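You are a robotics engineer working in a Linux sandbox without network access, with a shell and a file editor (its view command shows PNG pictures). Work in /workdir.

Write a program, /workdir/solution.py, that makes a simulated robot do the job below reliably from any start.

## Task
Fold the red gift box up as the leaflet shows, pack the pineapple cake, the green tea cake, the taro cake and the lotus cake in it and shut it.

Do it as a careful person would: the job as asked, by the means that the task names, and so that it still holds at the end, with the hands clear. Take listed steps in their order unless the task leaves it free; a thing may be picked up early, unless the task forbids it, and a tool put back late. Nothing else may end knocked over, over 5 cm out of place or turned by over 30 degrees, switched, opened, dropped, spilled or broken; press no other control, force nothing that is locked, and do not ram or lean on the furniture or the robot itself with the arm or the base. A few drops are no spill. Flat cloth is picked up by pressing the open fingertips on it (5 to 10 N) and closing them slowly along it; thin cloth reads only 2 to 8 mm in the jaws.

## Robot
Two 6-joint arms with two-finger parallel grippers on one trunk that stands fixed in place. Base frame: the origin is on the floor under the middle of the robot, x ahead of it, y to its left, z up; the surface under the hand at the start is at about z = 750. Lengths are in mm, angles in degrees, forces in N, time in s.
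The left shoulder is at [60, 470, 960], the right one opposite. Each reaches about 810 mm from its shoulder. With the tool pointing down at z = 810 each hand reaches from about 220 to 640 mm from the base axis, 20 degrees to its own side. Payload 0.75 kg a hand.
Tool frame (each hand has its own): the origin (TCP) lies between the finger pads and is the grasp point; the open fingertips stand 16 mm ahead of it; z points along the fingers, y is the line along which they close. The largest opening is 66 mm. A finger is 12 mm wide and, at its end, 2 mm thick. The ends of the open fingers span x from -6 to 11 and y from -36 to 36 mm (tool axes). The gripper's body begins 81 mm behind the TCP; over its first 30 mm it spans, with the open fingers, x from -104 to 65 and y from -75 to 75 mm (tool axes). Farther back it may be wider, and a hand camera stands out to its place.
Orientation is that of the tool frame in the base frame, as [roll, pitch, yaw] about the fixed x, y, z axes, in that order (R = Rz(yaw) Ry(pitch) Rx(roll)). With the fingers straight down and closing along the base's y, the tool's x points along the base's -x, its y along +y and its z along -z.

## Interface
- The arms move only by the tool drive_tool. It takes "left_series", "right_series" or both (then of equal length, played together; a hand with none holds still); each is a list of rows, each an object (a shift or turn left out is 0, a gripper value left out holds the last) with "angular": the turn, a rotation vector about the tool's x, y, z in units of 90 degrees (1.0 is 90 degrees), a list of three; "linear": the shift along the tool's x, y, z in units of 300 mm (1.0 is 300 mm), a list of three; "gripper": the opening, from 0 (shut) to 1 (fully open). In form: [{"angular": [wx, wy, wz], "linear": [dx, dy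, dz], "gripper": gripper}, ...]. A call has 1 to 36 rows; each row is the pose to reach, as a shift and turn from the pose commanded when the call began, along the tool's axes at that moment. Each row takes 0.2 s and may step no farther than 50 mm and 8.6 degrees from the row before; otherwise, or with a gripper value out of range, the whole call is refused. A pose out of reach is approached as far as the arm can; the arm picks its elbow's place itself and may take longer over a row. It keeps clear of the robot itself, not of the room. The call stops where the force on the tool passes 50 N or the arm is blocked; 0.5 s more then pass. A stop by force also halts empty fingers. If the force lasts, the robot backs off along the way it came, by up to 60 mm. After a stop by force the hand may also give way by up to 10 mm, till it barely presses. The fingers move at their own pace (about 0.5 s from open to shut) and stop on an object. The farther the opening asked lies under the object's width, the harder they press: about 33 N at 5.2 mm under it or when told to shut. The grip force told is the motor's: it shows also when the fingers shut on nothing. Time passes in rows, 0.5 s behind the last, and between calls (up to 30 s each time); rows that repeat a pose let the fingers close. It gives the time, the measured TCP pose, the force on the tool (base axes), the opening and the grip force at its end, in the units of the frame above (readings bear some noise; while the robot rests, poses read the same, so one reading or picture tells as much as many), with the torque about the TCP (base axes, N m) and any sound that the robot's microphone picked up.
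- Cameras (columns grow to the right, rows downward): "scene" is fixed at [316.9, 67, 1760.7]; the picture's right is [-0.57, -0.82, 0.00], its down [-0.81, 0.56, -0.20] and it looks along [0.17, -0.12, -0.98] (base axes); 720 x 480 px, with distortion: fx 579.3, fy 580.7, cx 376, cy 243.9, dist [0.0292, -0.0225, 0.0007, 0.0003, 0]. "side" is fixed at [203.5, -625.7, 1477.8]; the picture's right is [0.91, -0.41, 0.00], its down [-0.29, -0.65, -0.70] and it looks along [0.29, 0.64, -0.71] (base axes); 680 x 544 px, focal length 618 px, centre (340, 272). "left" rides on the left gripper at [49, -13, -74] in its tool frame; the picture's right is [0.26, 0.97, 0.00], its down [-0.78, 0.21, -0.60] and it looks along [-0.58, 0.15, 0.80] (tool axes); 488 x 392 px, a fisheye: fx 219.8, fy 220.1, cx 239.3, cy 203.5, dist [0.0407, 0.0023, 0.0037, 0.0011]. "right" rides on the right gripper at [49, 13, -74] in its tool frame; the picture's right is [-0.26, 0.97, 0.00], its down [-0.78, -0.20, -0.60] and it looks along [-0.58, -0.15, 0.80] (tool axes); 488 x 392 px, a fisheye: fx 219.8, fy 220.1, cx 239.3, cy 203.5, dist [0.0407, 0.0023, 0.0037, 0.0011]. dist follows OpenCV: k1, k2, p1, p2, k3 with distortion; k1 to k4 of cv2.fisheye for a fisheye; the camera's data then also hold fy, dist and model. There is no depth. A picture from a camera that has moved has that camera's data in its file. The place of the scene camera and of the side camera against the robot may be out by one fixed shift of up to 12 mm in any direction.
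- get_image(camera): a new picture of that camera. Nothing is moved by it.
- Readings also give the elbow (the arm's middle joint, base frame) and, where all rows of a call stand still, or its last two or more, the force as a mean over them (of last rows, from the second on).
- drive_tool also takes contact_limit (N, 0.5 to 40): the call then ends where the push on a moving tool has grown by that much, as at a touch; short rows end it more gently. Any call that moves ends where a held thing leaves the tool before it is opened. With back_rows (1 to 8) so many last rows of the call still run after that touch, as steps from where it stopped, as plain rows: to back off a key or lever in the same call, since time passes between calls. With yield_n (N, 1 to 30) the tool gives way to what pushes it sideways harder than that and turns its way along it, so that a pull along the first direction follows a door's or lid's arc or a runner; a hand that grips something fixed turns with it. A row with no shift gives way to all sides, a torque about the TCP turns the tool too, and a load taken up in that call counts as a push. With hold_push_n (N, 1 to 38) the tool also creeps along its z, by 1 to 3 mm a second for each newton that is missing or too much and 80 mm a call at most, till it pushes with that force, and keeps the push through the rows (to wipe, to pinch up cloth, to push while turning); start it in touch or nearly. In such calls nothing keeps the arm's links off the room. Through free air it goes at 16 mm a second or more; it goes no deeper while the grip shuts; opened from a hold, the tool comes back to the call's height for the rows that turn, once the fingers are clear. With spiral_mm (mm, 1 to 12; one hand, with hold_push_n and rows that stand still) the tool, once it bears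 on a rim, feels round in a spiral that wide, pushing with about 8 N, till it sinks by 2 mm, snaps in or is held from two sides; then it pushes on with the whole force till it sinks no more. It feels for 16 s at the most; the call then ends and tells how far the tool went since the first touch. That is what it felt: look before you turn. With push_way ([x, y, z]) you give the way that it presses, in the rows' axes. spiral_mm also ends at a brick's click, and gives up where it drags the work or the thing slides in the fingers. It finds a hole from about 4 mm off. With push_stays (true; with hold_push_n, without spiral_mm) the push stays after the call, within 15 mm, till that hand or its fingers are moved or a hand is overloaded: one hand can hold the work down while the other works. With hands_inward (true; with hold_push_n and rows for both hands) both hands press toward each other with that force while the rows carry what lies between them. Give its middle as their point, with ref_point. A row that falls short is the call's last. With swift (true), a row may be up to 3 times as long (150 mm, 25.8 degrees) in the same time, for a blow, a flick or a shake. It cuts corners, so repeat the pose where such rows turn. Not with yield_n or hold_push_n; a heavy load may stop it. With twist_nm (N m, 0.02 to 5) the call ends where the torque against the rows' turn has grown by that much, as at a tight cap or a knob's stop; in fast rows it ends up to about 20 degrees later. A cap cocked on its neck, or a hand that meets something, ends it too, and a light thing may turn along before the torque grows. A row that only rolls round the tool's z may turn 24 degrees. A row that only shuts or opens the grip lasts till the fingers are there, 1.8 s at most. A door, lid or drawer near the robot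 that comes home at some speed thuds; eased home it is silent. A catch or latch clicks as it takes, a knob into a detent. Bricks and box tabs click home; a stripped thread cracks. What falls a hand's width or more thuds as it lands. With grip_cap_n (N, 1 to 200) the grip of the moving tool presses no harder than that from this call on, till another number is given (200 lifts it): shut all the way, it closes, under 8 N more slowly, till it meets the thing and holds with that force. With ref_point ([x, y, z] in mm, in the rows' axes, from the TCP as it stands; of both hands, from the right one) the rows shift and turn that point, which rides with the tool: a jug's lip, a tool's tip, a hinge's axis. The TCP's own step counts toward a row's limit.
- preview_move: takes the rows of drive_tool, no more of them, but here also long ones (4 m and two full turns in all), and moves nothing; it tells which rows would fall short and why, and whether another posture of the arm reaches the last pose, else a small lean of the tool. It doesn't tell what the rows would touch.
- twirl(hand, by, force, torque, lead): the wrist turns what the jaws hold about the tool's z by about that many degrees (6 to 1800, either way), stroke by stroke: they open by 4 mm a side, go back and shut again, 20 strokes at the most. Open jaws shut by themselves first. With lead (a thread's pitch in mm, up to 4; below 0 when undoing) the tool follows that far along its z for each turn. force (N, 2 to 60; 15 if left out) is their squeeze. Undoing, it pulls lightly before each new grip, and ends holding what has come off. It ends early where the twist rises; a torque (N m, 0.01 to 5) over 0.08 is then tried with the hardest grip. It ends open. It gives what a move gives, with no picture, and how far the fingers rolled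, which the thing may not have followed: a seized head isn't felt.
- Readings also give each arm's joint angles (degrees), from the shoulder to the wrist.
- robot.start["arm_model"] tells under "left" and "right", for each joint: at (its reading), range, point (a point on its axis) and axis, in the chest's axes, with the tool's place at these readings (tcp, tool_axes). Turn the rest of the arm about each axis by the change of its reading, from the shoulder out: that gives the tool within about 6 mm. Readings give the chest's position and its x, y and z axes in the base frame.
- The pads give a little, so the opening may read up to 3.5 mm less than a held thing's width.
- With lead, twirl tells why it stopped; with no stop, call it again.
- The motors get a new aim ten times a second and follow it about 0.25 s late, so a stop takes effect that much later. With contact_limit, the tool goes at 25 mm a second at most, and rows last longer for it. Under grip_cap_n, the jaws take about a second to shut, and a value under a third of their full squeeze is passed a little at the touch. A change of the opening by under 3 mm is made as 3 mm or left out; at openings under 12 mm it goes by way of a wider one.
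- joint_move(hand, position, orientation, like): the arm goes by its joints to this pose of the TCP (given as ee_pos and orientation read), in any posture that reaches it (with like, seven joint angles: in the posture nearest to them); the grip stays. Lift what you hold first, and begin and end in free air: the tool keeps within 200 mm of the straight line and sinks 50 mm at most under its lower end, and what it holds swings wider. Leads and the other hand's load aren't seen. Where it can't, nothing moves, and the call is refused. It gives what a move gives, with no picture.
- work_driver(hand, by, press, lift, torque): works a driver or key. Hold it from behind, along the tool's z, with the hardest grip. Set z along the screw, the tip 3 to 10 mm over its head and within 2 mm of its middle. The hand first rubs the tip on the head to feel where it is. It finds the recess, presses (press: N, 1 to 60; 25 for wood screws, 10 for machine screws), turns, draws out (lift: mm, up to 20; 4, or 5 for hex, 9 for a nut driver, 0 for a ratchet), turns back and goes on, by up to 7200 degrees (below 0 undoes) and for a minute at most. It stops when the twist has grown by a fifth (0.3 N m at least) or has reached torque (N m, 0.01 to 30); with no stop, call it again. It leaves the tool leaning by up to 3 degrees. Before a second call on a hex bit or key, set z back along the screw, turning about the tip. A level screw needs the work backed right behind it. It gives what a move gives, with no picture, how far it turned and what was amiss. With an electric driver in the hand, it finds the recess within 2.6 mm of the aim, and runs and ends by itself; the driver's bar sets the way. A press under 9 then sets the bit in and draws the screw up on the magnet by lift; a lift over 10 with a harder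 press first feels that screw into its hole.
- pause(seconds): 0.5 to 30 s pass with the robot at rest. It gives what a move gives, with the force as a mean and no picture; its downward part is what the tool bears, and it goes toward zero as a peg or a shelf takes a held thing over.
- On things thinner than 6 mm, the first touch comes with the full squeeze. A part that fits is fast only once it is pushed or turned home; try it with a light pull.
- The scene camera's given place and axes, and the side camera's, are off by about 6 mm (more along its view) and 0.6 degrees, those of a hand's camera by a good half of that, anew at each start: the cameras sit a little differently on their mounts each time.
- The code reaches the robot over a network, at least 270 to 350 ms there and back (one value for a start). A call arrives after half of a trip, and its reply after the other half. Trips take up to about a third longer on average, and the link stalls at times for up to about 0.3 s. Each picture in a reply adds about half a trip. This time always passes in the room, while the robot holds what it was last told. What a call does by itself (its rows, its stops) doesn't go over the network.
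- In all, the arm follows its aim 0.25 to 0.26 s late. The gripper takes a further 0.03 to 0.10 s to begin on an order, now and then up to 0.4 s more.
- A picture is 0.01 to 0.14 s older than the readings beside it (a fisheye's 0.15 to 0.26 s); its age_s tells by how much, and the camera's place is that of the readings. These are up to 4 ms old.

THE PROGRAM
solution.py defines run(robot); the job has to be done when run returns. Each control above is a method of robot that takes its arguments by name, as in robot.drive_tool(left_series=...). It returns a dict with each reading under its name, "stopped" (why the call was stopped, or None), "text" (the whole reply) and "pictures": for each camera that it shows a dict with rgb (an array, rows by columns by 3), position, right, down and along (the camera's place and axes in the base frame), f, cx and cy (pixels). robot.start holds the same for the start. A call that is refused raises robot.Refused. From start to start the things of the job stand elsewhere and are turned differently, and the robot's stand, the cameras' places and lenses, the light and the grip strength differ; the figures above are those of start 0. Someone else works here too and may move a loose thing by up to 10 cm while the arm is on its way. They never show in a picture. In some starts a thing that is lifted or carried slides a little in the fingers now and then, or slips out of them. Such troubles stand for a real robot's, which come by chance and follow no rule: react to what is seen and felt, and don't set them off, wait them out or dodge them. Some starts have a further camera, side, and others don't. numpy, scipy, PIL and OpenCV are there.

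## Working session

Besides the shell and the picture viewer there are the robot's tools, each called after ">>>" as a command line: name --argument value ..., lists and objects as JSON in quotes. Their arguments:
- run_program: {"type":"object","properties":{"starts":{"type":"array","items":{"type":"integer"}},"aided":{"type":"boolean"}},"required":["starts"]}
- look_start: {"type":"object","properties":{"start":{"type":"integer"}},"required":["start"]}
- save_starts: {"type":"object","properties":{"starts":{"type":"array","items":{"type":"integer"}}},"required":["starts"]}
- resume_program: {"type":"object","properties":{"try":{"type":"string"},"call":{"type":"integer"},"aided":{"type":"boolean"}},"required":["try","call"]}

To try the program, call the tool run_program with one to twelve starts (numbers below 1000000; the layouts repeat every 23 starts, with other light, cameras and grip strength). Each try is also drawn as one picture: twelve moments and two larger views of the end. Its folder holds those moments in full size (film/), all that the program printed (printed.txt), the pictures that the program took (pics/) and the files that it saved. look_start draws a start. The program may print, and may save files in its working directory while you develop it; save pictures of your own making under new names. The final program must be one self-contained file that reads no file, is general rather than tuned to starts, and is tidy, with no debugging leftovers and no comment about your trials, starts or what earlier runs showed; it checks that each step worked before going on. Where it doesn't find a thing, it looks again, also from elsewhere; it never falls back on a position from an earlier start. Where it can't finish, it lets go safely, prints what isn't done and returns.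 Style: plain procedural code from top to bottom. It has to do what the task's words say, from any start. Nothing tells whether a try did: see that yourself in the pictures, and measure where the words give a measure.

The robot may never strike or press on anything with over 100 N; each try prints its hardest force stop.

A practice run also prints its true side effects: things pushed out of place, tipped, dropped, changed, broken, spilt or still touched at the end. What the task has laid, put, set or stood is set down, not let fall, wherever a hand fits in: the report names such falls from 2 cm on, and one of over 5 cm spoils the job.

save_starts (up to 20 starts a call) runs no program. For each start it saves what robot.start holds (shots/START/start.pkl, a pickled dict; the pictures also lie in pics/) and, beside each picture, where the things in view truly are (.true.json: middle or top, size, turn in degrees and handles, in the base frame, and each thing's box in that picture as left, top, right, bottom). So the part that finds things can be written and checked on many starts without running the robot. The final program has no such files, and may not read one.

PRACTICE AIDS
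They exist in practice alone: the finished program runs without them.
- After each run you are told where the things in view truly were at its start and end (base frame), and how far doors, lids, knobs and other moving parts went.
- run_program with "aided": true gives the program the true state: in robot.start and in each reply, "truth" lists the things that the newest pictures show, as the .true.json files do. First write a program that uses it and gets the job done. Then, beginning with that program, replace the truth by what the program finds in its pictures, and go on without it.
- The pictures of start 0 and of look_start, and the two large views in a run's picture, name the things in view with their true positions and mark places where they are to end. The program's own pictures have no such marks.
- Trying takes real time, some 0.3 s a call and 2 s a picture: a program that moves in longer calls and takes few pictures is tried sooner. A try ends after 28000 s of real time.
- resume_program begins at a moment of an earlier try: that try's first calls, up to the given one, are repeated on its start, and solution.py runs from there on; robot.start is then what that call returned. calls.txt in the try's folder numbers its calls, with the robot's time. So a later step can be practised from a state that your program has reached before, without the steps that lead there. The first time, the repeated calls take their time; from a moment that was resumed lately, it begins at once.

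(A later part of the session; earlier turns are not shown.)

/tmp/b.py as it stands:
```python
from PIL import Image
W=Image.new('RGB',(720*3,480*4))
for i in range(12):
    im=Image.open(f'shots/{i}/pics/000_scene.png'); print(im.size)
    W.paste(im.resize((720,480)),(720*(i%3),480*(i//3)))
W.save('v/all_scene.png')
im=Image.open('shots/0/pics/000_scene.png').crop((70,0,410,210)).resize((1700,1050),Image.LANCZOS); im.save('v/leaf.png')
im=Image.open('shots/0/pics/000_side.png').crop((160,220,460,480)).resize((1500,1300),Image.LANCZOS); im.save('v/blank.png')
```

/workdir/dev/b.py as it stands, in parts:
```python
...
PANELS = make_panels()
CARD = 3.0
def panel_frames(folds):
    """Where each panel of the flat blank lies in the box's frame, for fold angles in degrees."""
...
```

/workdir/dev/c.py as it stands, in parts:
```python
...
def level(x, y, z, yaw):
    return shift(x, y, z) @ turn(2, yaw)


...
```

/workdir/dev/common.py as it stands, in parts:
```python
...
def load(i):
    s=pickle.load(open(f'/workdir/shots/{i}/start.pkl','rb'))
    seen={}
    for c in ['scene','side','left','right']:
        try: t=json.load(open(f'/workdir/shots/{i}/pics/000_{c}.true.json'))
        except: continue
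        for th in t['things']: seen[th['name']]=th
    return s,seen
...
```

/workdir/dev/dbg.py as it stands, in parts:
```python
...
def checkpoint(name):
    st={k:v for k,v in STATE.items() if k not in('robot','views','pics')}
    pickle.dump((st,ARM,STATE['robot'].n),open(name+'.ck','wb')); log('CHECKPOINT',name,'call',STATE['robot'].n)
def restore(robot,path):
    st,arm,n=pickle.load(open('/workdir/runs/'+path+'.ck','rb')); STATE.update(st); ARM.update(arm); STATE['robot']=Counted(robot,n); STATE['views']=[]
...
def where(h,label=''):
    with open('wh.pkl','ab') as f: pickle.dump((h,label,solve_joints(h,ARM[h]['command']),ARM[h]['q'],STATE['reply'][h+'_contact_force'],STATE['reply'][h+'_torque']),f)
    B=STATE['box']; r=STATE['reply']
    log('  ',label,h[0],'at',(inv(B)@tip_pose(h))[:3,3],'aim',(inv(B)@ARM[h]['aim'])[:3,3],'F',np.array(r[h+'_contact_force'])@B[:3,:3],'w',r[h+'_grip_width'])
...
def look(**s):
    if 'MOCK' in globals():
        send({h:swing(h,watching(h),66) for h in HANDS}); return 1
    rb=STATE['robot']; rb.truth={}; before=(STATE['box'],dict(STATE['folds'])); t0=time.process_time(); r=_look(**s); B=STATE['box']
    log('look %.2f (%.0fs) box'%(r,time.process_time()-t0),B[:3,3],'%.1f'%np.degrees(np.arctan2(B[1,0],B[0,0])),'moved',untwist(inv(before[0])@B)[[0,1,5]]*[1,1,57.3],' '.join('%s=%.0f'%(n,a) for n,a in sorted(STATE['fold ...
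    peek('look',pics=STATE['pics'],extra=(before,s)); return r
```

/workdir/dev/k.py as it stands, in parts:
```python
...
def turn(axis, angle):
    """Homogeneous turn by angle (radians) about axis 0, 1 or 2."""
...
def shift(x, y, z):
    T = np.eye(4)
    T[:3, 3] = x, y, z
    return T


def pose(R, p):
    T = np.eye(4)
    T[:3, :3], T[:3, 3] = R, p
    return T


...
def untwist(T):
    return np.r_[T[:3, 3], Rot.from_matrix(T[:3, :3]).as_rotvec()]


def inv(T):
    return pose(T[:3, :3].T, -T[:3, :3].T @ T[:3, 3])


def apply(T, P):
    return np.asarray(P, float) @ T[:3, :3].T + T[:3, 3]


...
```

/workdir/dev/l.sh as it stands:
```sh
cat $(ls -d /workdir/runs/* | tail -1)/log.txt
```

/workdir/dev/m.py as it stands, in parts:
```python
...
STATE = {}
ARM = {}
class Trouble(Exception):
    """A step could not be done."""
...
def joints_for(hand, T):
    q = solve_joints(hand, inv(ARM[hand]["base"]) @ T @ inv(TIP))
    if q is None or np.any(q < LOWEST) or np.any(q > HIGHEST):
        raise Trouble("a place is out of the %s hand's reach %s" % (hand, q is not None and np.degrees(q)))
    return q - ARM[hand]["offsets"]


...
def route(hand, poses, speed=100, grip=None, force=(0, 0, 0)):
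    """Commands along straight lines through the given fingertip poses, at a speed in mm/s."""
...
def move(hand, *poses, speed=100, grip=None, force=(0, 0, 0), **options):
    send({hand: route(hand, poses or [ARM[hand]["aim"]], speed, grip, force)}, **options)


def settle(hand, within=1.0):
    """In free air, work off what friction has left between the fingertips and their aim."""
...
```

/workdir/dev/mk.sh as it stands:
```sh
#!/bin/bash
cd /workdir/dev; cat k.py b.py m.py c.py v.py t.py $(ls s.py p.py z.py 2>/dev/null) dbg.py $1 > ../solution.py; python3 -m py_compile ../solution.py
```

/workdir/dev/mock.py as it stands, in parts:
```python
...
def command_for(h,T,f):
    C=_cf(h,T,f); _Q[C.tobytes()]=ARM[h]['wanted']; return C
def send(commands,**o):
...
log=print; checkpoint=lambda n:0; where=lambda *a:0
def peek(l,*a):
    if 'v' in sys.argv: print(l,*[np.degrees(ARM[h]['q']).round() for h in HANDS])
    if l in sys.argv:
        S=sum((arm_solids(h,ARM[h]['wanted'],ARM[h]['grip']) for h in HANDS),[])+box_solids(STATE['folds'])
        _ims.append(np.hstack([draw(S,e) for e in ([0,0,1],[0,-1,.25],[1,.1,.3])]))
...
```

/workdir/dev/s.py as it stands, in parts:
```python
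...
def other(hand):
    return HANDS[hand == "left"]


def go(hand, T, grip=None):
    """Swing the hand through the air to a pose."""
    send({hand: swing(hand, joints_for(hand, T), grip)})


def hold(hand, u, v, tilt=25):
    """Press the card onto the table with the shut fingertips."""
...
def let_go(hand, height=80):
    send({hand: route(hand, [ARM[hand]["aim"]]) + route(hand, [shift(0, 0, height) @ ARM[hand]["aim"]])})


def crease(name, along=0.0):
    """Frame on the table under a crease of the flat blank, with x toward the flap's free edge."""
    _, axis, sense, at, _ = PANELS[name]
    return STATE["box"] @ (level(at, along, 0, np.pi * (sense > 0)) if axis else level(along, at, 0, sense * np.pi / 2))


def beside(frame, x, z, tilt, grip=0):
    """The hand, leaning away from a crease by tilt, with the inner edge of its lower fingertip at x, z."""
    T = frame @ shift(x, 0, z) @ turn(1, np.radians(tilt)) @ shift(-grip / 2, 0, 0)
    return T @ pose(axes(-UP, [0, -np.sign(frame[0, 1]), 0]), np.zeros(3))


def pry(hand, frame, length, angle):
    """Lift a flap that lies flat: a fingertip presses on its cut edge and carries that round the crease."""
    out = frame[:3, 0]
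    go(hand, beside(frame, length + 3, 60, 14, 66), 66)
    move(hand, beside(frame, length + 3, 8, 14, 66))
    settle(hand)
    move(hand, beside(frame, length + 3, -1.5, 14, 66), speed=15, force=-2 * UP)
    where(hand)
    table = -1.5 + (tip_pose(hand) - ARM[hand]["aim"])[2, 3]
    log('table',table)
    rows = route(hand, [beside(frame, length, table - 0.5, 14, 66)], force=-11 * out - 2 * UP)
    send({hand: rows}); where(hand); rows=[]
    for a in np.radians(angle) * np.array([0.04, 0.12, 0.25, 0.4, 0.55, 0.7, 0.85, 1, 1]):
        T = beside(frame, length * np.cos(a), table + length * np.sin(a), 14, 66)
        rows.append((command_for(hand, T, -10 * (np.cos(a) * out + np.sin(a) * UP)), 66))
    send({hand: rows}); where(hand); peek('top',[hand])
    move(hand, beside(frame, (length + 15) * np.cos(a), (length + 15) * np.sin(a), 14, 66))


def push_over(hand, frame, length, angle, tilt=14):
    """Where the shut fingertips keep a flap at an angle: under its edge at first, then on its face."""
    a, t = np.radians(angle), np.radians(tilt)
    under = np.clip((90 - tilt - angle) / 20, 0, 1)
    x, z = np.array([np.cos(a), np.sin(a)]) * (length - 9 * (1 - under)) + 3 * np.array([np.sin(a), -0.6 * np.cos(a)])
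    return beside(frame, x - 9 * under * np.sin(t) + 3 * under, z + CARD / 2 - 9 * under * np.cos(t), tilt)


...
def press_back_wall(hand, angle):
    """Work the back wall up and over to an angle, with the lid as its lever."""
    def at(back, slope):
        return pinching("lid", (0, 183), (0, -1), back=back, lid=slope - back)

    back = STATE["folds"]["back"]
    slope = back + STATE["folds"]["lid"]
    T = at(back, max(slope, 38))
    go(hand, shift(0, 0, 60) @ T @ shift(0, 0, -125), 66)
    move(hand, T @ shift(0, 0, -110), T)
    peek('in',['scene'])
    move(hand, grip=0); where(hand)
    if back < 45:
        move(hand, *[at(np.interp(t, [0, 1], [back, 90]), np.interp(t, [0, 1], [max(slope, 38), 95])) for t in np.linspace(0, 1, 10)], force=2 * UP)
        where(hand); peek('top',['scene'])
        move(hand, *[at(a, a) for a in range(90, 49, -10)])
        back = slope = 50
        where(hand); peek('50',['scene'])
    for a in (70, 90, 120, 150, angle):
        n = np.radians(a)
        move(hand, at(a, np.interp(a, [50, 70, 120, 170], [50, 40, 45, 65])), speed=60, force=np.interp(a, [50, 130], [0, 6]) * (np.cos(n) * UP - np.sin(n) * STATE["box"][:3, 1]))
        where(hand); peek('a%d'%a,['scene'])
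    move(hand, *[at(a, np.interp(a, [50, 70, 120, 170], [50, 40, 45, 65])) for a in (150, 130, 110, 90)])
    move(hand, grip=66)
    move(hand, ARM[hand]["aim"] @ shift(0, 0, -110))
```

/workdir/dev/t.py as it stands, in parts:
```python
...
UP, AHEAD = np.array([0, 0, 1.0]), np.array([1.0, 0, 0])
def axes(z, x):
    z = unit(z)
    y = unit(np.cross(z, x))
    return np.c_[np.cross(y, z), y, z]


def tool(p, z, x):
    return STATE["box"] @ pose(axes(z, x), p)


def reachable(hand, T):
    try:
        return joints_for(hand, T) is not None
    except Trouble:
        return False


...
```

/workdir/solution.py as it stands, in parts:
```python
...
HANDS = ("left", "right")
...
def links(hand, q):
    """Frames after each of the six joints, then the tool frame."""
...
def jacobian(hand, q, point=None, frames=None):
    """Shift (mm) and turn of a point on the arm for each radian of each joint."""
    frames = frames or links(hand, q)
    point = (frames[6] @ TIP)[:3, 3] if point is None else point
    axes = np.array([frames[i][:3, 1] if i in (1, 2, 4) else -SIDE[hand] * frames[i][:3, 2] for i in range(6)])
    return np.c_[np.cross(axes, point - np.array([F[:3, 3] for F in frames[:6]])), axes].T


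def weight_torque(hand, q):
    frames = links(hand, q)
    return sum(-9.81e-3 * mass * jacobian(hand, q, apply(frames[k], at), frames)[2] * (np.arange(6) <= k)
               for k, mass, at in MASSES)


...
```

```bash
cd /workdir
python3 - <<'P'
s=open('dev/s.py').read()
a=s.index("    peek('in',['scene'])"); 
s=s[:a]+'''    move(hand, grip=0)
    path = [(back, max(slope, 38))] + [step for step in ((45, 55), (70, 55), (120, 48), (170, 62)) if back < step[0]]
    angles = np.linspace(back, angle, 2 + int((angle - back) / 8))
    rows = []
    for a in angles:
        push = np.interp(a, [0, 60, 140, 170], [2, 7, 8, 13]) * (np.cos(np.radians(a)) * UP - np.sin(np.radians(a)) * STATE["box"][:3, 1])
        rows.append((command_for(hand, at(a, np.interp(a, *zip(*path))), push), 0))
        if len(rows)==6: send({hand: rows}); rows=[]; where(hand); peek('a%d'%a,['scene'])
    send({hand: rows + rows[-1:]})
    where(hand); peek('end',['scene'])
    move(hand, *[at(a, np.interp(a, [90, 170], [40, 62])) for a in np.linspace(angle, 90, 8)])
    move(hand, grip=66)
    move(hand, ARM[hand]["aim"] @ shift(0, 0, -110))


def press_front_wall(hand, angle):
    """Push the front wall, which is off the table already, up and over to an angle."""
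    frame = crease("front", 28 * np.sign(STATE["box"][0, 0]))
    start = STATE["folds"]["front"] - 10
    T = push_over(hand, frame, 53, start, 30)
    go(hand, shift(*(20 * frame[:3, 0] + 60 * UP)) @ T, 0)
    move(hand, shift(*(15 * frame[:3, 0])) @ T)
    rows = []
    for a in np.linspace(start, angle, 2 + int((angle - start) / 8)):
        push = np.interp(a, [30, 140, 170], [2, 4, 9]) * (np.cos(np.radians(a)) * UP - np.sin(np.radians(a)) * frame[:3, 0])
        rows.append((command_for(hand, push_over(hand, frame, 53, a, 30), push), 0))
        if len(rows)==6: send({hand: rows}); rows=[]; where(hand); peek('a%d'%a,['scene',hand])
    send({hand: rows + rows[-1:]})
    where(hand); peek('end',['scene',hand])
    move(hand, *[push_over(hand, frame, 53, a, 30) for a in np.linspace(angle, 70, 8)])
    let_go(hand)
'''
s=s.replace("""    where(hand)
    table =""","    table =").replace("    log('table',table)\n","").replace("""    send({hand: rows}); where(hand); rows=[]
    for a in np.radians(angle)""","""    rows += rows[-1:] * 2
    for a in np.radians(angle)""")
open('dev/s.py','w').write(s)
P
cat > dev/e9.py <<'E'
def main(robot):
    restore(robot,'015_start21/W')
    h,o='left','right'
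    hold(h,28,30,40)
    pry(o,crease('front',28),53,65); let_go(h)
    STATE['folds'].update(front=25)
    look(front=(0,60))
    hold(h,28,30,40)
    press_front_wall(o,170); let_go(h)
    STATE['folds'].update(front=88)
    look(front=(60,120),**{'fear+':(-60,20),'fear-':(-60,20)})
    checkpoint('front')
    hold(o,0,-12,15); where(o)
    pry(h,crease('lid'),151,70); let_go(o)
    STATE['folds'].update(back=0,lid=28)
    look(lid=(0,60),back=(0,30),tuck=(-20,40))
    checkpoint('pried')
    hold(o,0,-12,15)
    press_back_wall(h,172)
    let_go(o)
    STATE['folds'].update(back=88,lid=-50)
    look(back=(60,120),lid=(-80,20),tuck=(-30,30),**{'bear+':(-60,20),'bear-':(-60,20)})
    checkpoint('up')
E
dev/mk.sh e9.py && python3 dev/mock.py
```

```text
  WARN ['main:892', 'press_back_wall:795'] {'hands': (6, 'fing-1', 'bar', '6/6')}
mock ok
```

```bash
cd /workdir && sed -i 's/hold(o,0,-12,15)$/hold(o,40,-14,15)/' dev/e9.py && dev/mk.sh e9.py && python3 dev/mock.py
```

```text
mock ok
```

>>> resume_program --try "015_start21" --call 94 --aided true

```text
start 21: the program ran to its end; ended at 223 s after 23 calls; force stops 1, the hardest at 51 N; side effects: gift box is still touched; picture: runs/022_start21/film.png
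truly, at the start (base frame, mm): red gift box middle [356.0, 37.0, 748.0], turned -89.0 degrees; pineapple cake middle [311.0, 292.0, 757.0], turned -75.0 degrees; red gift box inside top [360.0, 37.0, 749.0], turned -89.0 degrees; green tea cake middle [508.0, 267.0, 757.0], turned 103.0 degrees; taro cake middle [426.0, -216.0, 757.0], turned -149.0 degrees; lotus cake middle [440.0, -312.0, 757.0], turned -125.0 degrees; red gift box right inner wall middle [360.0, -137.0, 748.0], turned to 0.0 degrees (shut 90.0, open 0.0); red gift box right wall top middle [359.0, -108.0, 748.0], turned to 0.0 degrees (shut 90.0, open 0.0); red gift box right outer wall middle [359.0, -78.0, 748.0], turned to -0.0 degrees (shut 90.0, open 0.0); red gift box right front ear middle [280.0, -73.0, 748.0], turned to -0.0 degrees (shut 90.0, open 0.0); red gift box right back ear middle [438.0, -70.0, 748.0], turned to 0.0 degrees (shut 90.0, open 0.0); red gift box front wall middle [276.0, 35.0, 748.0], turned to 0.0 degrees (shut 90.0, open 0.0); red gift box left front ear middle [275.0, 144.0, 748.0], turned to -0.0 degrees (shut 90.0, open 0.0); red gift box left outer wall middle [354.0, 152.0, 748.0], turned to -0.0 degrees (shut 90.0, open 0.0); red gift box left wall top middle [353.0, 182.0, 748.0], turned to 0.0 degrees (shut 90.0, open 0.0); red gift box left inner wall middle [353.0, 211.0, 748.0], turned to 0.0 degrees (shut 90.0, open 0.0)
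truly, at the end (base frame, mm): red gift box middle [380.0, -26.0, 748.0], turned -3.0 degrees; pineapple cake middle [311.0, 292.0, 757.0], turned -75.0 degrees; red gift box inside top [380.0, -22.0, 749.0], turned -3.0 degrees; green tea cake middle [508.0, 267.0, 757.0], turned 103.0 degrees; taro cake middle [426.0, -216.0, 757.0], turned -149.0 degrees; lotus cake middle [440.0, -312.0, 757.0], turned -125.0 degrees; red gift box back wall middle [384.0, 54.0, 748.0], turned to 0.0 degrees (shut 90.0, open 0.0); red gift box front wall middle [376.0, -106.0, 748.0], turned to 0.2 degrees (shut 90.0, open 0.0); red gift box right back ear middle [492.0, 47.0, 748.0], turned to 0.0 degrees (shut 90.0, open 0.0); red gift box right front ear middle [484.0, -111.0, 748.0], turned to 0.0 degrees (shut 90.0, open 0.0); red gift box right outer wall middle [495.0, -32.0, 748.0], turned to 0.0 degrees (shut 90.0, open 0.0); red gift box lid middle [388.0, 133.0, 748.0], turned to -0.0 degrees (shut 90.0, open 0.0); red gift box right wall top middle [524.0, -33.0, 748.0], turned to 0.0 degrees (shut 90.0, open 0.0); red gift box right lid wing middle [484.0, 129.0, 748.0], turned to 0.0 degrees (shut 90.0, open 0.0); red gift box left back ear middle [275.0, 58.0, 748.0], turned to 0.1 degrees (shut 90.0, open 0.0); red gift box left front ear middle [268.0, -100.0, 748.0], turned to 0.0 degrees (shut 90.0, open 0.0)
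truly, parts that move: red gift box right inner wall turns from 90 (shut) to 0 (open) degrees: 0 at the start, 0 to 0 on the way, 0 at the end; red gift box right wall top turns from 90 (shut) to 0 (open) degrees: 0 at the start, 0 to 0 on the way, 0 at the end; red gift box right outer wall turns from 90 (shut) to 0 (open) degrees: -0 at the start, -0 to -0 on the way, 0 at the end; red gift box right front ear turns from 90 (shut) to 0 (open) degrees: -0 at the start, -0 to -0 on the way, 0 at the end; red gift box right back ear turns from 90 (shut) to 0 (open) degrees: 0 at the start, 0 to 0 on the way, 0 at the end; red gift box front wall turns from 90 (shut) to 0 (open) degrees: 0 at the start, 0 to 0.2 on the way, 0.2 at the end; red gift box left front ear turns from 90 (shut) to 0 (open) degrees: -0 at the start, -0 to -0 on the way, 0 at the end; red gift box left outer wall turns from 90 (shut) to 0 (open) degrees: -0 at the start, -0 to -0 on the way, 0 at the end
EXC
```

```bash
cd /workdir && dev/l.sh
```

```text
    r at [ 24.4 -43.9  48.4] aim [ 28.  -44.4  56.5] F [-5.  -5.7  0.2] w 66.0
#0 top:  | box 379 -25 748 -3 t0
look 0.85 (0s) box [379.2 -28.  746.4] -3.6 moved [3.3 0.8 1. ] 
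#1 look:  | box 379 -25 748 -3 t0
   ! 117 stops so far: 1, the hardest at 51 N
   ! 117 stopped in row 6 (right hand): the force on the tool passed its limit at 51 N (the readings are from after the stop); the commanded pose is now the measured one
Traceback (most recent call last):
  File "solution.py", line 865, in run
    try: main(robot)
         ~~~~^^^^^^^
  File "solution.py", line 882, in main
    press_front_wall(o,170); let_go(h)
    ~~~~~~~~~~~~~~~~^^^^^^^
  File "solution.py", line 808, in press_front_wall
    move(hand, shift(*(15 * frame[:3, 0])) @ T)
    ~~~~^^^^^^^^^^^^^^^^^^^^^^^^^^^^^^^^^^^^^^^
  File "solution.py", line 370, in move
    send({hand: route(hand, poses or [ARM[hand]["aim"]], speed, grip, force)}, **options)
    ~~~~^^^^^^^^^^^^^^^^^^^^^^^^^^^^^^^^^^^^^^^^^^^^^^^^^^^^^^^^^^^^^^^^^^^^^^^^^^^^^^^^^
  File "solution.py", line 348, in send
    raise Trouble("a move was stopped: %s" % reply["stopped"])
<run_path>.Trouble: a move was stopped: stopped in row 6 (right hand): the force on the tool passed its limit at 51 N (the readings are from after the stop); the commanded pose is now the measured one
```

```bash
cd /workdir && python3 - <<'P'
s=open('dev/s.py').read()
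a=s.index("    move(hand, beside(frame, length + 3, -1.5"); b=s.index("def push_over")
s=s[:a]+'''    rows = route(hand, [beside(frame, length + 3, -1.5, 14, 66)], 20, force=-3 * UP)
    rows += rows[-1:] + route(hand, [beside(frame, length, -1.5, 14, 66)], force=-11 * out - 3 * UP)
    rows += route(hand, [beside(frame, length - 2, 3, 14, 66)], 3.5, force=-11 * out - 2 * UP)
    send({hand: rows}); rows=[]; where(hand)
    for a in np.radians(angle) * np.array([0.1, 0.2, 0.33, 0.46, 0.6, 0.74, 0.88, 1, 1]):
        T = beside(frame, length * np.cos(a), length * np.sin(a), 14, 66)
        push = -10 * (np.cos(a) * out + np.sin(a) * UP) + 200 / length * (np.cos(a) * UP - np.sin(a) * out)
        rows.append((command_for(hand, T, push), 66))
    send({hand: rows}); where(hand); peek('top',[hand])
    move(hand, beside(frame, (length + 15) * np.cos(a), (length + 15) * np.sin(a), 14, 66))


'''+s[b:]
s=s.replace("""    start = STATE["folds"]["front"] - 10
""","""    start = STATE["folds"]["front"] - 3
    assert start > 14
""")
open('dev/s.py','w').write(s)
P
dev/mk.sh e9.py && python3 dev/mock.py
```

```text
mock ok
```

>>> resume_program --try "015_start21" --call 94 --aided true

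```text
start 21: the program ran to its end; ended at 326 s after 86 calls; force stops 0; side effects: none; picture: runs/023_start21/film.png
truly, at the start (base frame, mm): red gift box middle [356.0, 37.0, 748.0], turned -89.0 degrees; pineapple cake middle [311.0, 292.0, 757.0], turned -75.0 degrees; red gift box inside top [360.0, 37.0, 749.0], turned -89.0 degrees; green tea cake middle [508.0, 267.0, 757.0], turned 103.0 degrees; taro cake middle [426.0, -216.0, 757.0], turned -149.0 degrees; lotus cake middle [440.0, -312.0, 757.0], turned -125.0 degrees; red gift box right inner wall middle [360.0, -137.0, 748.0], turned to 0.0 degrees (shut 90.0, open 0.0); red gift box right wall top middle [359.0, -108.0, 748.0], turned to 0.0 degrees (shut 90.0, open 0.0); red gift box right outer wall middle [359.0, -78.0, 748.0], turned to -0.0 degrees (shut 90.0, open 0.0); red gift box right front ear middle [280.0, -73.0, 748.0], turned to -0.0 degrees (shut 90.0, open 0.0); red gift box right back ear middle [438.0, -70.0, 748.0], turned to 0.0 degrees (shut 90.0, open 0.0); red gift box front wall middle [276.0, 35.0, 748.0], turned to 0.0 degrees (shut 90.0, open 0.0); red gift box left front ear middle [275.0, 144.0, 748.0], turned to -0.0 degrees (shut 90.0, open 0.0); red gift box left outer wall middle [354.0, 152.0, 748.0], turned to -0.0 degrees (shut 90.0, open 0.0); red gift box left wall top middle [353.0, 182.0, 748.0], turned to 0.0 degrees (shut 90.0, open 0.0); red gift box left inner wall middle [353.0, 211.0, 748.0], turned to 0.0 degrees (shut 90.0, open 0.0)
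truly, at the end (base frame, mm): red gift box middle [383.0, -30.0, 748.0], turned -3.0 degrees; pineapple cake middle [311.0, 292.0, 757.0], turned -75.0 degrees; red gift box inside top [383.0, -26.0, 749.0], turned -3.0 degrees; green tea cake middle [508.0, 267.0, 757.0], turned 103.0 degrees; taro cake middle [426.0, -216.0, 757.0], turned -149.0 degrees; lotus cake middle [440.0, -312.0, 757.0], turned -125.0 degrees; red gift box tuck flap middle [392.0, 137.0, 875.0], turned to -0.7 degrees (shut 90.0, open 0.0); red gift box lid middle [389.0, 76.0, 831.0], turned to -42.8 degrees (shut 90.0, open 0.0); red gift box left lid wing middle [293.0, 82.0, 832.0], turned to 1.1 degrees (shut 90.0, open 0.0); red gift box right lid wing middle [485.0, 72.0, 832.0], turned to 1.1 degrees (shut 90.0, open 0.0); red gift box front wall middle [381.0, -85.0, 774.0], turned to 87.3 degrees (shut 90.0, open 0.0); red gift box back wall middle [386.0, 29.0, 774.0], turned to 79.2 degrees (shut 90.0, open 0.0); red gift box left back ear middle [282.0, 47.0, 770.0], turned to -33.3 degrees (shut 90.0, open 0.0); red gift box left front ear middle [276.0, -94.0, 772.0], turned to -38.0 degrees (shut 90.0, open 0.0); red gift box right front ear middle [483.0, -104.0, 772.0], turned to -38.0 degrees (shut 90.0, open 0.0); red gift box right back ear middle [491.0, 36.0, 770.0], turned to -33.4 degrees (shut 90.0, open 0.0)
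truly, parts that move: red gift box right inner wall turns from 90 (shut) to 0 (open) degrees: 0 at the start, 0 to 0 on the way, 0 at the end; red gift box right wall top turns from 90 (shut) to 0 (open) degrees: 0 at the start, 0 to 0 on the way, 0 at the end; red gift box right outer wall turns from 90 (shut) to 0 (open) degrees: -0 at the start, -0 to 0.6 on the way, 0 at the end; red gift box right front ear turns from 90 (shut) to 0 (open) degrees: -0 at the start, -76.6 to -0 on the way, -38 at the end; red gift box right back ear turns from 90 (shut) to 0 (open) degrees: 0 at the start, -69.5 to 0.2 on the way, -33.4 at the end; red gift box front wall turns from 90 (shut) to 0 (open) degrees: 0 at the start, 0 to 160.6 on the way, 87.3 at the end; red gift box left front ear turns from 90 (shut) to 0 (open) degrees: -0 at the start, -76.6 to -0 on the way, -38 at the end; red gift box left outer wall turns from 90 (shut) to 0 (open) degrees: -0 at the start, -0 to 0.3 on the way, 0.3 at the end
```

```bash
cd /workdir && dev/l.sh
```

```text
    r at [ 35.8 -72.7  10.9] aim [ 28. -73.  11.] F [-0.4 -6.1 -3.2] w 66.0
    r at [ 36.5 -52.4  50.6] aim [ 28.  -44.4  56. ] F [ -7.1 -15.9   5.8] w 66.0
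#0 top: front=52 | box 380 -24 748 -3 t0
look 0.85 (0s) box [380.  -27.3 746.4] -3.5 moved [4.1 1.5 1.1] front=23
#1 look: front=23 | box 379 -25 748 -3 t0
    r at [ 31.8 -85.   37.2] aim [ 28.  -79.   38.5] F [-3.9 -7.8  0. ] w 0.0
#2 a59: front=56 | box 382 -24 748 -2 t0
    r at [ 31.6 -46.5  45.7] aim [ 28.  -44.1  44.1] F [-5.2 -7.1  3.8] w 0.0
#3 a106: front=103 | box 382 -24 748 -2 t0
    r at [ 33.2 -20.2  28. ] aim [ 28.  -15.7  22.3] F [ -8.1 -14.6  17.7] w 0.0
#4 a154: fear+=-27 fear-=-27 front=147 | box 382 -24 748 -2 t0
    r at [ 34.  -13.   17.8] aim [ 28.  -11.2  10.9] F [-4.9 -9.  18.5] w 0.0
#5 end: fear+=-77 fear-=-77 front=161 | box 383 -23 748 -2 t0
look 0.84 (0s) box [383.5 -26.4 746.4] -2.6 moved [3.5 1.1 0.9] fear+=-39 fear-=-40 front=89
#6 look: fear+=-38 fear-=-38 front=87 | box 383 -24 748 -2 t0
CHECKPOINT front call 137
    r at [ -2.  -12.2   3.5] aim [  0.  -12.    4.5] F [ 2.   3.1 18.2] w 0.0
    l at [  4.  224.2  10.5] aim [  0. 224.  11.] F [ 0.4  4.8 -4.4] w 66.0
    l at [  6.4 132.7 148.3] aim [  0.  126.6 149.9] F [-5.4  9.6  9.2] w 66.0
#7 top: fear+=-38 fear-=-38 front=87 lid=64 tuck=8 | box 383 -27 748 -3 t0
look 0.82 (0s) box [383.6 -29.5 746.4] -3.4 moved [ 0.2 -3.1 -0.8] fear+=-39 fear-=-40 front=89 lid=27
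#8 look: fear+=-38 fear-=-38 front=87 lid=27 | box 383 -26 748 -3 t0
CHECKPOINT pried call 156
    l at [  0.5 141.9  92.8] aim [  0.  140.9  95.6] F [ 0.7  0.5 -8.3] w 1.9
#9 a39: back=29 fear+=-38 front=87 lid=25 | box 383 -26 749 -3 t1
    l at [  0.4 105.8 116.8] aim [  0.  103.6 114.9] F [-5.3  9.6  5. ] w 2.6
#10 a86: back=75 fear+=-38 front=87 lid=-16 | box 383 -28 748 -2 t0
    l at [  0.7  64.9 101.6] aim [ 0.  65.  99.9] F [-2.9  6.5  7.2] w 1.9
#11 a132: back=130 fear+=-38 front=87 lid=-78 | box 383 -28 748 -3 t0
    l at [ 2.1 38.3 88.2] aim [ 0.  37.2 76. ] F [-5.9  7.7 19.4] w 1.9
#12 end: back=159 bear+=-70 fear+=-38 front=87 lid=-98 wing+=5 wing-=5 | box 384 -30 748 -3 t0
look 0.78 (0s) box [383.8 -32.9 746.4] -3.5 moved [ 0.4 -3.4 -0.1] back=79 bear+=-35 bear-=-34 fear+=-39 fear-=-39 front=89 lid=-44
#13 look: back=79 bear+=-33 bear-=-33 fear+=-38 fear-=-38 front=87 lid=-43 | box 383 -30 748 -3 t0
CHECKPOINT up call 180
```

```bash
cd /workdir
cat dev/an3.py; python3 dev/an3.py | tail -30
```

```text
__name__='x'
exec(open('/workdir/dev/an2.py').read())
acc={}
for run in ('004_start21','004_start10'):
  res=pickle.load(open(f'/workdir/runs/{run}/fit.pkl','rb'))
  b,sc,log=pickle.load(open(f'/workdir/runs/{run}/log.pkl','rb'))
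  pic=log[0][4]
  for h in HANDS:
    D=[r for r in log if r[0]==h]
    Q=np.array([r[1] for r in D]); M=np.array([read_joints(r[3],h) for r in D]); M1=np.array([read_joints(r[2],h) for r in D])
    G=np.array([grav(h,q) for q in M])[1:]
    mv=np.degrees(np.diff(Q,axis=0)); S=np.sign(mv); dq=np.degrees(M-Q)[1:]
    print(run,h,'creep',np.degrees(M-M1).std(0))
    for j in range(6):
        ok=abs(mv[:,j])>2.5
        A=np.c_[np.ones(len(G)),G[:,j],S[:,j],S[:,j]*abs(G[:,j])][ok]
        x=np.linalg.solve(A.T@A+1e-3*np.eye(4),A.T@dq[ok,j]); print('  ',j,np.round(x,3).tolist(),(A@x-dq[ok,j]).std().round(3),'G',G[:,j].min().round(2),G[:,j].max().round(2))
  for r in res:
    names,P,px,n,e=r[7]; view=r[5]
    for nm,p,nn,ee in zip(names,P,n,e):
        C=np.array(PANELS[nm][4]); Pm,N,_=RIMS[nm]; i=np.argmin(np.linalg.norm(Pm[:,:2]-p[:2],axis=1))
        g=(project(pic,apply(view,p+N[i]))-project(pic,apply(view,p)))@nn
        if g>0.7: acc.setdefault((str(nm).strip('+-'),abs(round(N[i][0],2)),round(N[i][1],2)),[]).append(-ee/g)
print([(k[0],float(k[1]),float(k[2]),round(float(np.median(v)),1)) for k,v in sorted(acc.items()) if len(v)>20])
004_start21 left creep [0.   0.02 0.   0.   0.   0.  ]
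   0 [0.029, 0.0, -0.175, 0.0] 0.062 G 0.0 0.0
   1 [-0.289, 0.19, -0.413, -0.047] 0.118 G 5.43 10.23
   2 [0.967, -0.169, -1.593, 0.325] 0.192 G 3.3 4.46
   3 [-0.024, 0.249, -0.066, -0.451] 0.175 G -0.41 0.43
   4 [-0.032, 0.857, -0.166, 0.42] 0.199 G -0.19 0.38
   5 [-0.053, -3.539, -0.075, -1.629] 0.188 G -0.08 0.05
004_start21 right creep [0. 0. 0. 0. 0. 0.]
   0 [-0.022, 0.0, -0.143, 0.0] 0.084 G 0.0 0.0
   1 [-0.165, 0.166, -0.386, -0.055] 0.167 G 5.48 10.31
   2 [-0.863, 0.321, 0.849, -0.33] 0.262 G 2.93 4.42
   3 [0.125, 0.284, 0.026, -0.748] 0.28 G -0.53 0.46
   4 [0.047, 0.088, 0.0, 0.004] 0.205 G -0.4 0.41
   5 [-0.013, 0.669, -0.105, -5.417] 0.268 G -0.1 0.06
004_start10 left creep [0. 0. 0. 0. 0. 0.]
   0 [0.041, 0.0, -0.138, 0.0] 0.108 G 0.0 0.0
   1 [0.004, 0.145, -0.295, -0.066] 0.122 G 5.22 10.41
   2 [-0.904, 0.292, 1.085, -0.382] 0.235 G 3.34 4.46
   3 [-0.043, 0.703, -0.257, 0.587] 0.235 G -0.41 0.4
   4 [0.02, -0.193, -0.085, -0.872] 0.19 G -0.1 0.38
   5 [0.145, 3.936, -0.171, -3.899] 0.22 G -0.08 0.05
004_start10 right creep [0. 0. 0. 0. 0. 0.]
   0 [-0.006, 0.0, -0.163, 0.0] 0.074 G 0.0 0.0
   1 [0.141, 0.128, -0.304, -0.061] 0.097 G 5.7 10.35
   2 [-1.446, 0.47, 1.018, -0.349] 0.2 G 2.93 4.15
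   3 [0.043, 0.415, -0.031, -0.378] 0.204 G -0.53 0.28
   4 [0.012, 0.154, -0.137, -0.066] 0.227 G -0.4 0.41
   5 [-0.098, -0.197, -0.234, -0.307] 0.197 G -0.06 0.06
[('bear', 0.06, 1.0, 0.0), ('bear', 0.5, 0.87, -0.0), ('bear', 0.71, -0.71, -0.4), ('bear', 1.0, -0.0, -0.3), ('fear', 0.06, -1.0, 0.1), ('fear', 0.5, -0.87, 0.1), ('fear', 0.71, 0.71, -0.2), ('fear', 1.0, -0.0, -0.1), ('front', 0.0, -1.0, -0.2), ('front', 0.34, -0.94, 0.1), ('front', 0.64, -0.77, 0.1), ('front', 0.87, -0.5, -0.0), ('front', 0.98, -0.17, 0.0), ('inner', 0.06, -1.0, 0.4), ('inner', 0.06, 1.0, 0.5), ('inner', 1.0, -0.0, -0.2), ('lid', 0.0, 1.0, 0.3), ('lid', 1.0, -0.0, 0.5), ('outer', 0.0, -1.0, 1.2), ('outer', 0.0, 1.0, 1.2), ('outer', 1.0, -0.0, 0.9), ('top', 0.0, -1.0, 0.4), ('top', 0.0, 1.0, 0.4), ('tuck', 0.0, 1.0, -0.1), ('tuck', 0.81, 0.59, 0.0), ('tuck', 0.96, 0.28, 0.4), ('tuck', 1.0, -0.0, 0.5), ('wing', 0.33, 0.95, 0.1), ('wing', 0.35, -0.94, -0.1), ('wing', 0.62, -0.78, 0.1), ('wing', 0.79, -0.62, 0.1), ('wing', 0.88, -0.48, 0.2), ('wing', 1.0, -0.0, 0.1)]
```

```bash
cd /workdir && cat > dev/an4.py <<'E'
import glob,pickle
exec(open('/workdir/solution.py').read())
D=[]
for f in glob.glob('/workdir/runs/0[12]*/wh.pkl'):
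    with open(f,'rb') as fh:
        while 1:
            try: D.append(pickle.load(fh))
            except EOFError: break
for h in HANDS:
    R=[d for d in D if d[0]==h and d[2] is not None]
    dq=np.array([d[2]-d[3] for d in R]); G=np.array([weight_torque(h,d[3]) for d in R])
    tau=np.array([-jacobian(h,d[3],links(h,d[3])[6][:3,3]).T@np.r_[np.array(d[4])/1000,d[5]] for d in R])
    for j in range(6):
        A=np.c_[tau[:,j],G[:,j]]; w=np.ones(len(A))
        for _ in range(10):
            x=np.linalg.lstsq(A*w[:,None],dq[:,j]*w,rcond=None)[0]; r=A@x-dq[:,j]; w=1/np.sqrt(1+(r/0.002)**2)
        print(h,j,'K %.0f sag %.3f res %.2f'%(1/x[0],np.degrees(x[1]),np.degrees(np.median(abs(r)))),len(A))
E
python3 dev/an4.py
```

```text
left 0 K 73 sag 0.000 res 0.21 67
left 1 K 389 sag -0.047 res 0.12 67
left 2 K 252 sag -0.137 res 0.17 67
left 3 K 74 sag 0.879 res 0.27 67
left 4 K 189 sag -0.043 res 0.21 67
left 5 K 17 sag 4.514 res 0.21 67
right 0 K 65 sag 0.000 res 0.25 48
right 1 K 305 sag -0.063 res 0.21 48
right 2 K 283 sag -0.145 res 0.18 48
right 3 K 60 sag 0.484 res 0.25 48
right 4 K 145 sag 0.102 res 0.18 48
right 5 K 18 sag 3.214 res 0.39 48
```

```bash
cd /workdir && cat >> dev/an4.py <<'E'
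im=np.full((500,750,3),255,np.uint8)
for h,col in zip(HANDS,((255,0,0),(0,0,255))):
    R=[d for d in D if d[0]==h and d[2] is not None]
    dq=np.array([d[2]-d[3] for d in R]); G=np.array([weight_torque(h,d[3]) for d in R])
    tau=np.array([-jacobian(h,d[3],links(h,d[3])[6][:3,3]).T@np.r_[np.array(d[4])/1000,d[5]] for d in R])-G
    for j,(sx,sy) in enumerate(((12,8),(20,4),(10,3),(4,3),(3,3),(1,3))):
        o=np.array([125+250*(j%3),125+250*(j//3)]); cv2.line(im,o-[120,0],o+[120,0],0); cv2.line(im,o-[0,120],o+[0,120],0); cv2.putText(im,'%d: %dNm %ddeg'%(j,sx,sy),o-[120,105],0,.45,0)
        for t,d in zip(tau[:,j],dq[:,j]): cv2.circle(im,(o+[120*t/sx,-120*np.degrees(d)/sy]).astype(int),2,col,-1)
cv2.imwrite('/workdir/v/c.png',im)
E
python3 dev/an4.py >/dev/null
```

```text
(no output)
```

View /workdir/v/c.png

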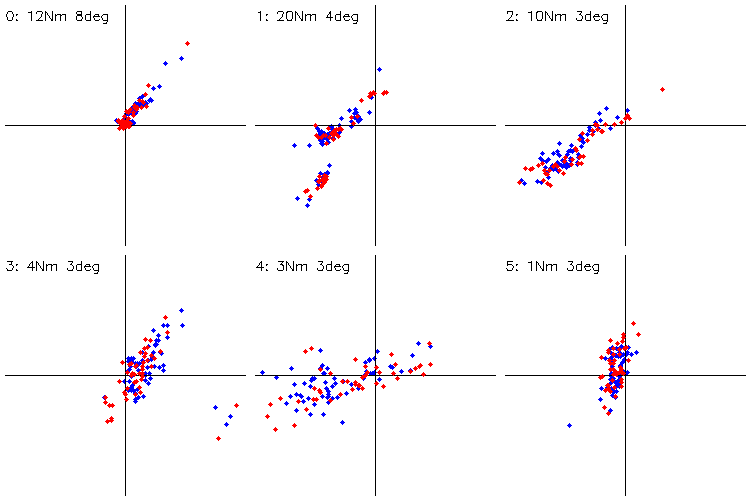

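```bash
cd /workdir && sed -i 's/^STIFFNESS = .*/STIFFNESS = np.array([75.0, 340.0, 270.0, 70.0, 90.0, 15.0])/' dev/m.py && python3 - <<'P'
s=open('dev/t.py').read()
s=s.replace('''def reachable(hand, T):
    try:
''','''HAND_CORNERS = np.array([(x, s * y, z) for s in (1, -1) for x, y, z in
                         ((-30, 75, -97), (22, 75, -97), (-107, 22, -108), (-107, 22, -152), (63, 26, -85), (0, 36, 0))])


def reachable(hand, T):
    """Whether the arm gets there, with the hand clear of the robot's own platform."""
    corners = apply(T, HAND_CORNERS)
    if np.any((corners[:, 0] < 224) & (corners[:, 2] < 860)):
        return False
    try:
''')
open('dev/t.py','w').write(s)
P
cat >> dev/s.py <<'E'


def turn_box(hand, goal):
    """Take the box by its front wall and slide it round on the table to a pose."""
    start = STATE["box"]
    angle = untwist(inv(start) @ goal)[5]
    path = [shift(*(t * (goal - start)[:3, 3])) @ start @ turn(2, t * angle) for t in np.linspace(0, 1, 13)]
    wall = panel_frames(STATE["folds"])["front"]
    choices = []
    for u in (0, -30, 30):
        for slant in (0, -0.25, 0.25, -0.5, 0.5):
            for flip in (1, -1):
                grasp = wall @ pose(axes([slant, 1, 0], [flip, 0, 0]), [u, -74, CARD / 2])
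                if all(reachable(hand, T @ grasp @ shift(0, 0, z)) for T in path for z in (3, -50)):
                    roll = max(abs(joints_for(hand, T @ grasp)[5]) for T in path)
                    choices.append((abs(u) / 60 + abs(slant) + roll, grasp))
    if not choices:
        raise Trouble("the box can't be turned from here")
    grasp = min(choices, key=lambda choice: choice[0])[1]
    go(hand, start @ grasp @ shift(0, 0, -70), 30)
    move(hand, start @ grasp)
    move(hand, grip=0)
    move(hand, *[shift(0, 0, 1) @ T @ grasp for T in path], speed=80)
    settle(hand, 2)
    move(hand, grip=30)
    move(hand, goal @ grasp @ shift(0, 0, -70))
    STATE["box"] = goal


def fold_ear(hand, name):
    """Sweep an ear of a standing wall inward with the fingertips, far enough that it stays square."""
    s, end = -PANELS[name][2], 1 if name[0] == "b" else -1
    toward = -STATE["box"][0, :3]

    def at(angle, radius=38):
        F = panel_frames({**STATE["folds"], name: angle})[name]
        p = apply(F, [s * (85 + radius), end * 69, -np.interp(angle, [0, 90], [8, 4])])
        lean = [-s * np.interp(angle, [30, 130], [0.8, 0.3]), end * np.interp(angle, [70, 150], [0, 0.55]), -1]
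        return tool([p[0], p[1], 14], lean, toward), STATE["box"][:3, :3] @ F[:3, 2]

    start = STATE["folds"][name] - 10
    go(hand, shift(0, 0, 70) @ at(start, 65)[0], 0)
    move(hand, at(start, 65)[0], at(start)[0])
    rows = []
    for angle in np.linspace(start, 175, 24):
        T, push = at(angle)
        rows.append((command_for(hand, T, 2 * push), 0))
        if len(rows)==8: send({hand: rows}); rows=[]; where(hand); peek('a%d'%angle,['scene',hand])
    move(hand, at(150)[0], at(120)[0], at(100)[0], shift(0, 0, 70) @ at(90)[0])
    STATE["folds"][name] = 88
E
cat > dev/e9.py <<'E'
def main(robot):
    restore(robot,'023_start21/up')
    turn_box('right',level(390,0,STATE['box'][2,3],np.pi/2))
    look()
    checkpoint('N')
    for h,n,s in (('left','+',1),('right','-',-1)):
        hold(other(h),-45*s,0,15)
        fold_ear(h,'fear'+n); fold_ear(h,'bear'+n)
        let_go(other(h))
        look(**{'fear'+n:(40,120),'bear'+n:(40,120)})
    checkpoint('ears')
E
dev/mk.sh e9.py && python3 dev/mock.py
```

```text
  WARN ['main:941', 'fold_ear:875'] {'hands': (-2, 'bar', 'bar', '8/8'), 'box left': (3, 'fish', 'lid', '5/8')}
  WARN ['main:941', 'fold_ear:876'] {'hands': (5, 'bar', 'bar', '1/9'), 'box left': (3, 'fish', 'lid', '1/9')}
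  WARN ['main:941', 'fold_ear:870'] {'plat left': (19, 'fish', 'plat', '3/7')}
  WARN ['main:941', 'fold_ear:875'] {'hands': (-2, 'bar', 'bar', '8/8')}
  WARN ['main:941', 'fold_ear:876'] {'hands': (5, 'bar', 'bar', '1/9')}
  WARN ['main:941', 'fold_ear:875'] {'hands': (-2, 'bar', 'bar', '8/8'), 'box right': (3, 'fish', 'lid', '5/8')}
  WARN ['main:941', 'fold_ear:876'] {'hands': (5, 'bar', 'bar', '1/9'), 'box right': (3, 'fish', 'lid', '1/9')}
  WARN ['main:941', 'fold_ear:870'] {'plat right': (19, 'fish', 'plat', '3/7')}
  WARN ['main:941', 'fold_ear:875'] {'hands': (-2, 'bar', 'bar', '8/8')}
  WARN ['main:941', 'fold_ear:876'] {'hands': (5, 'bar', 'bar', '1/9')}
mock ok
```

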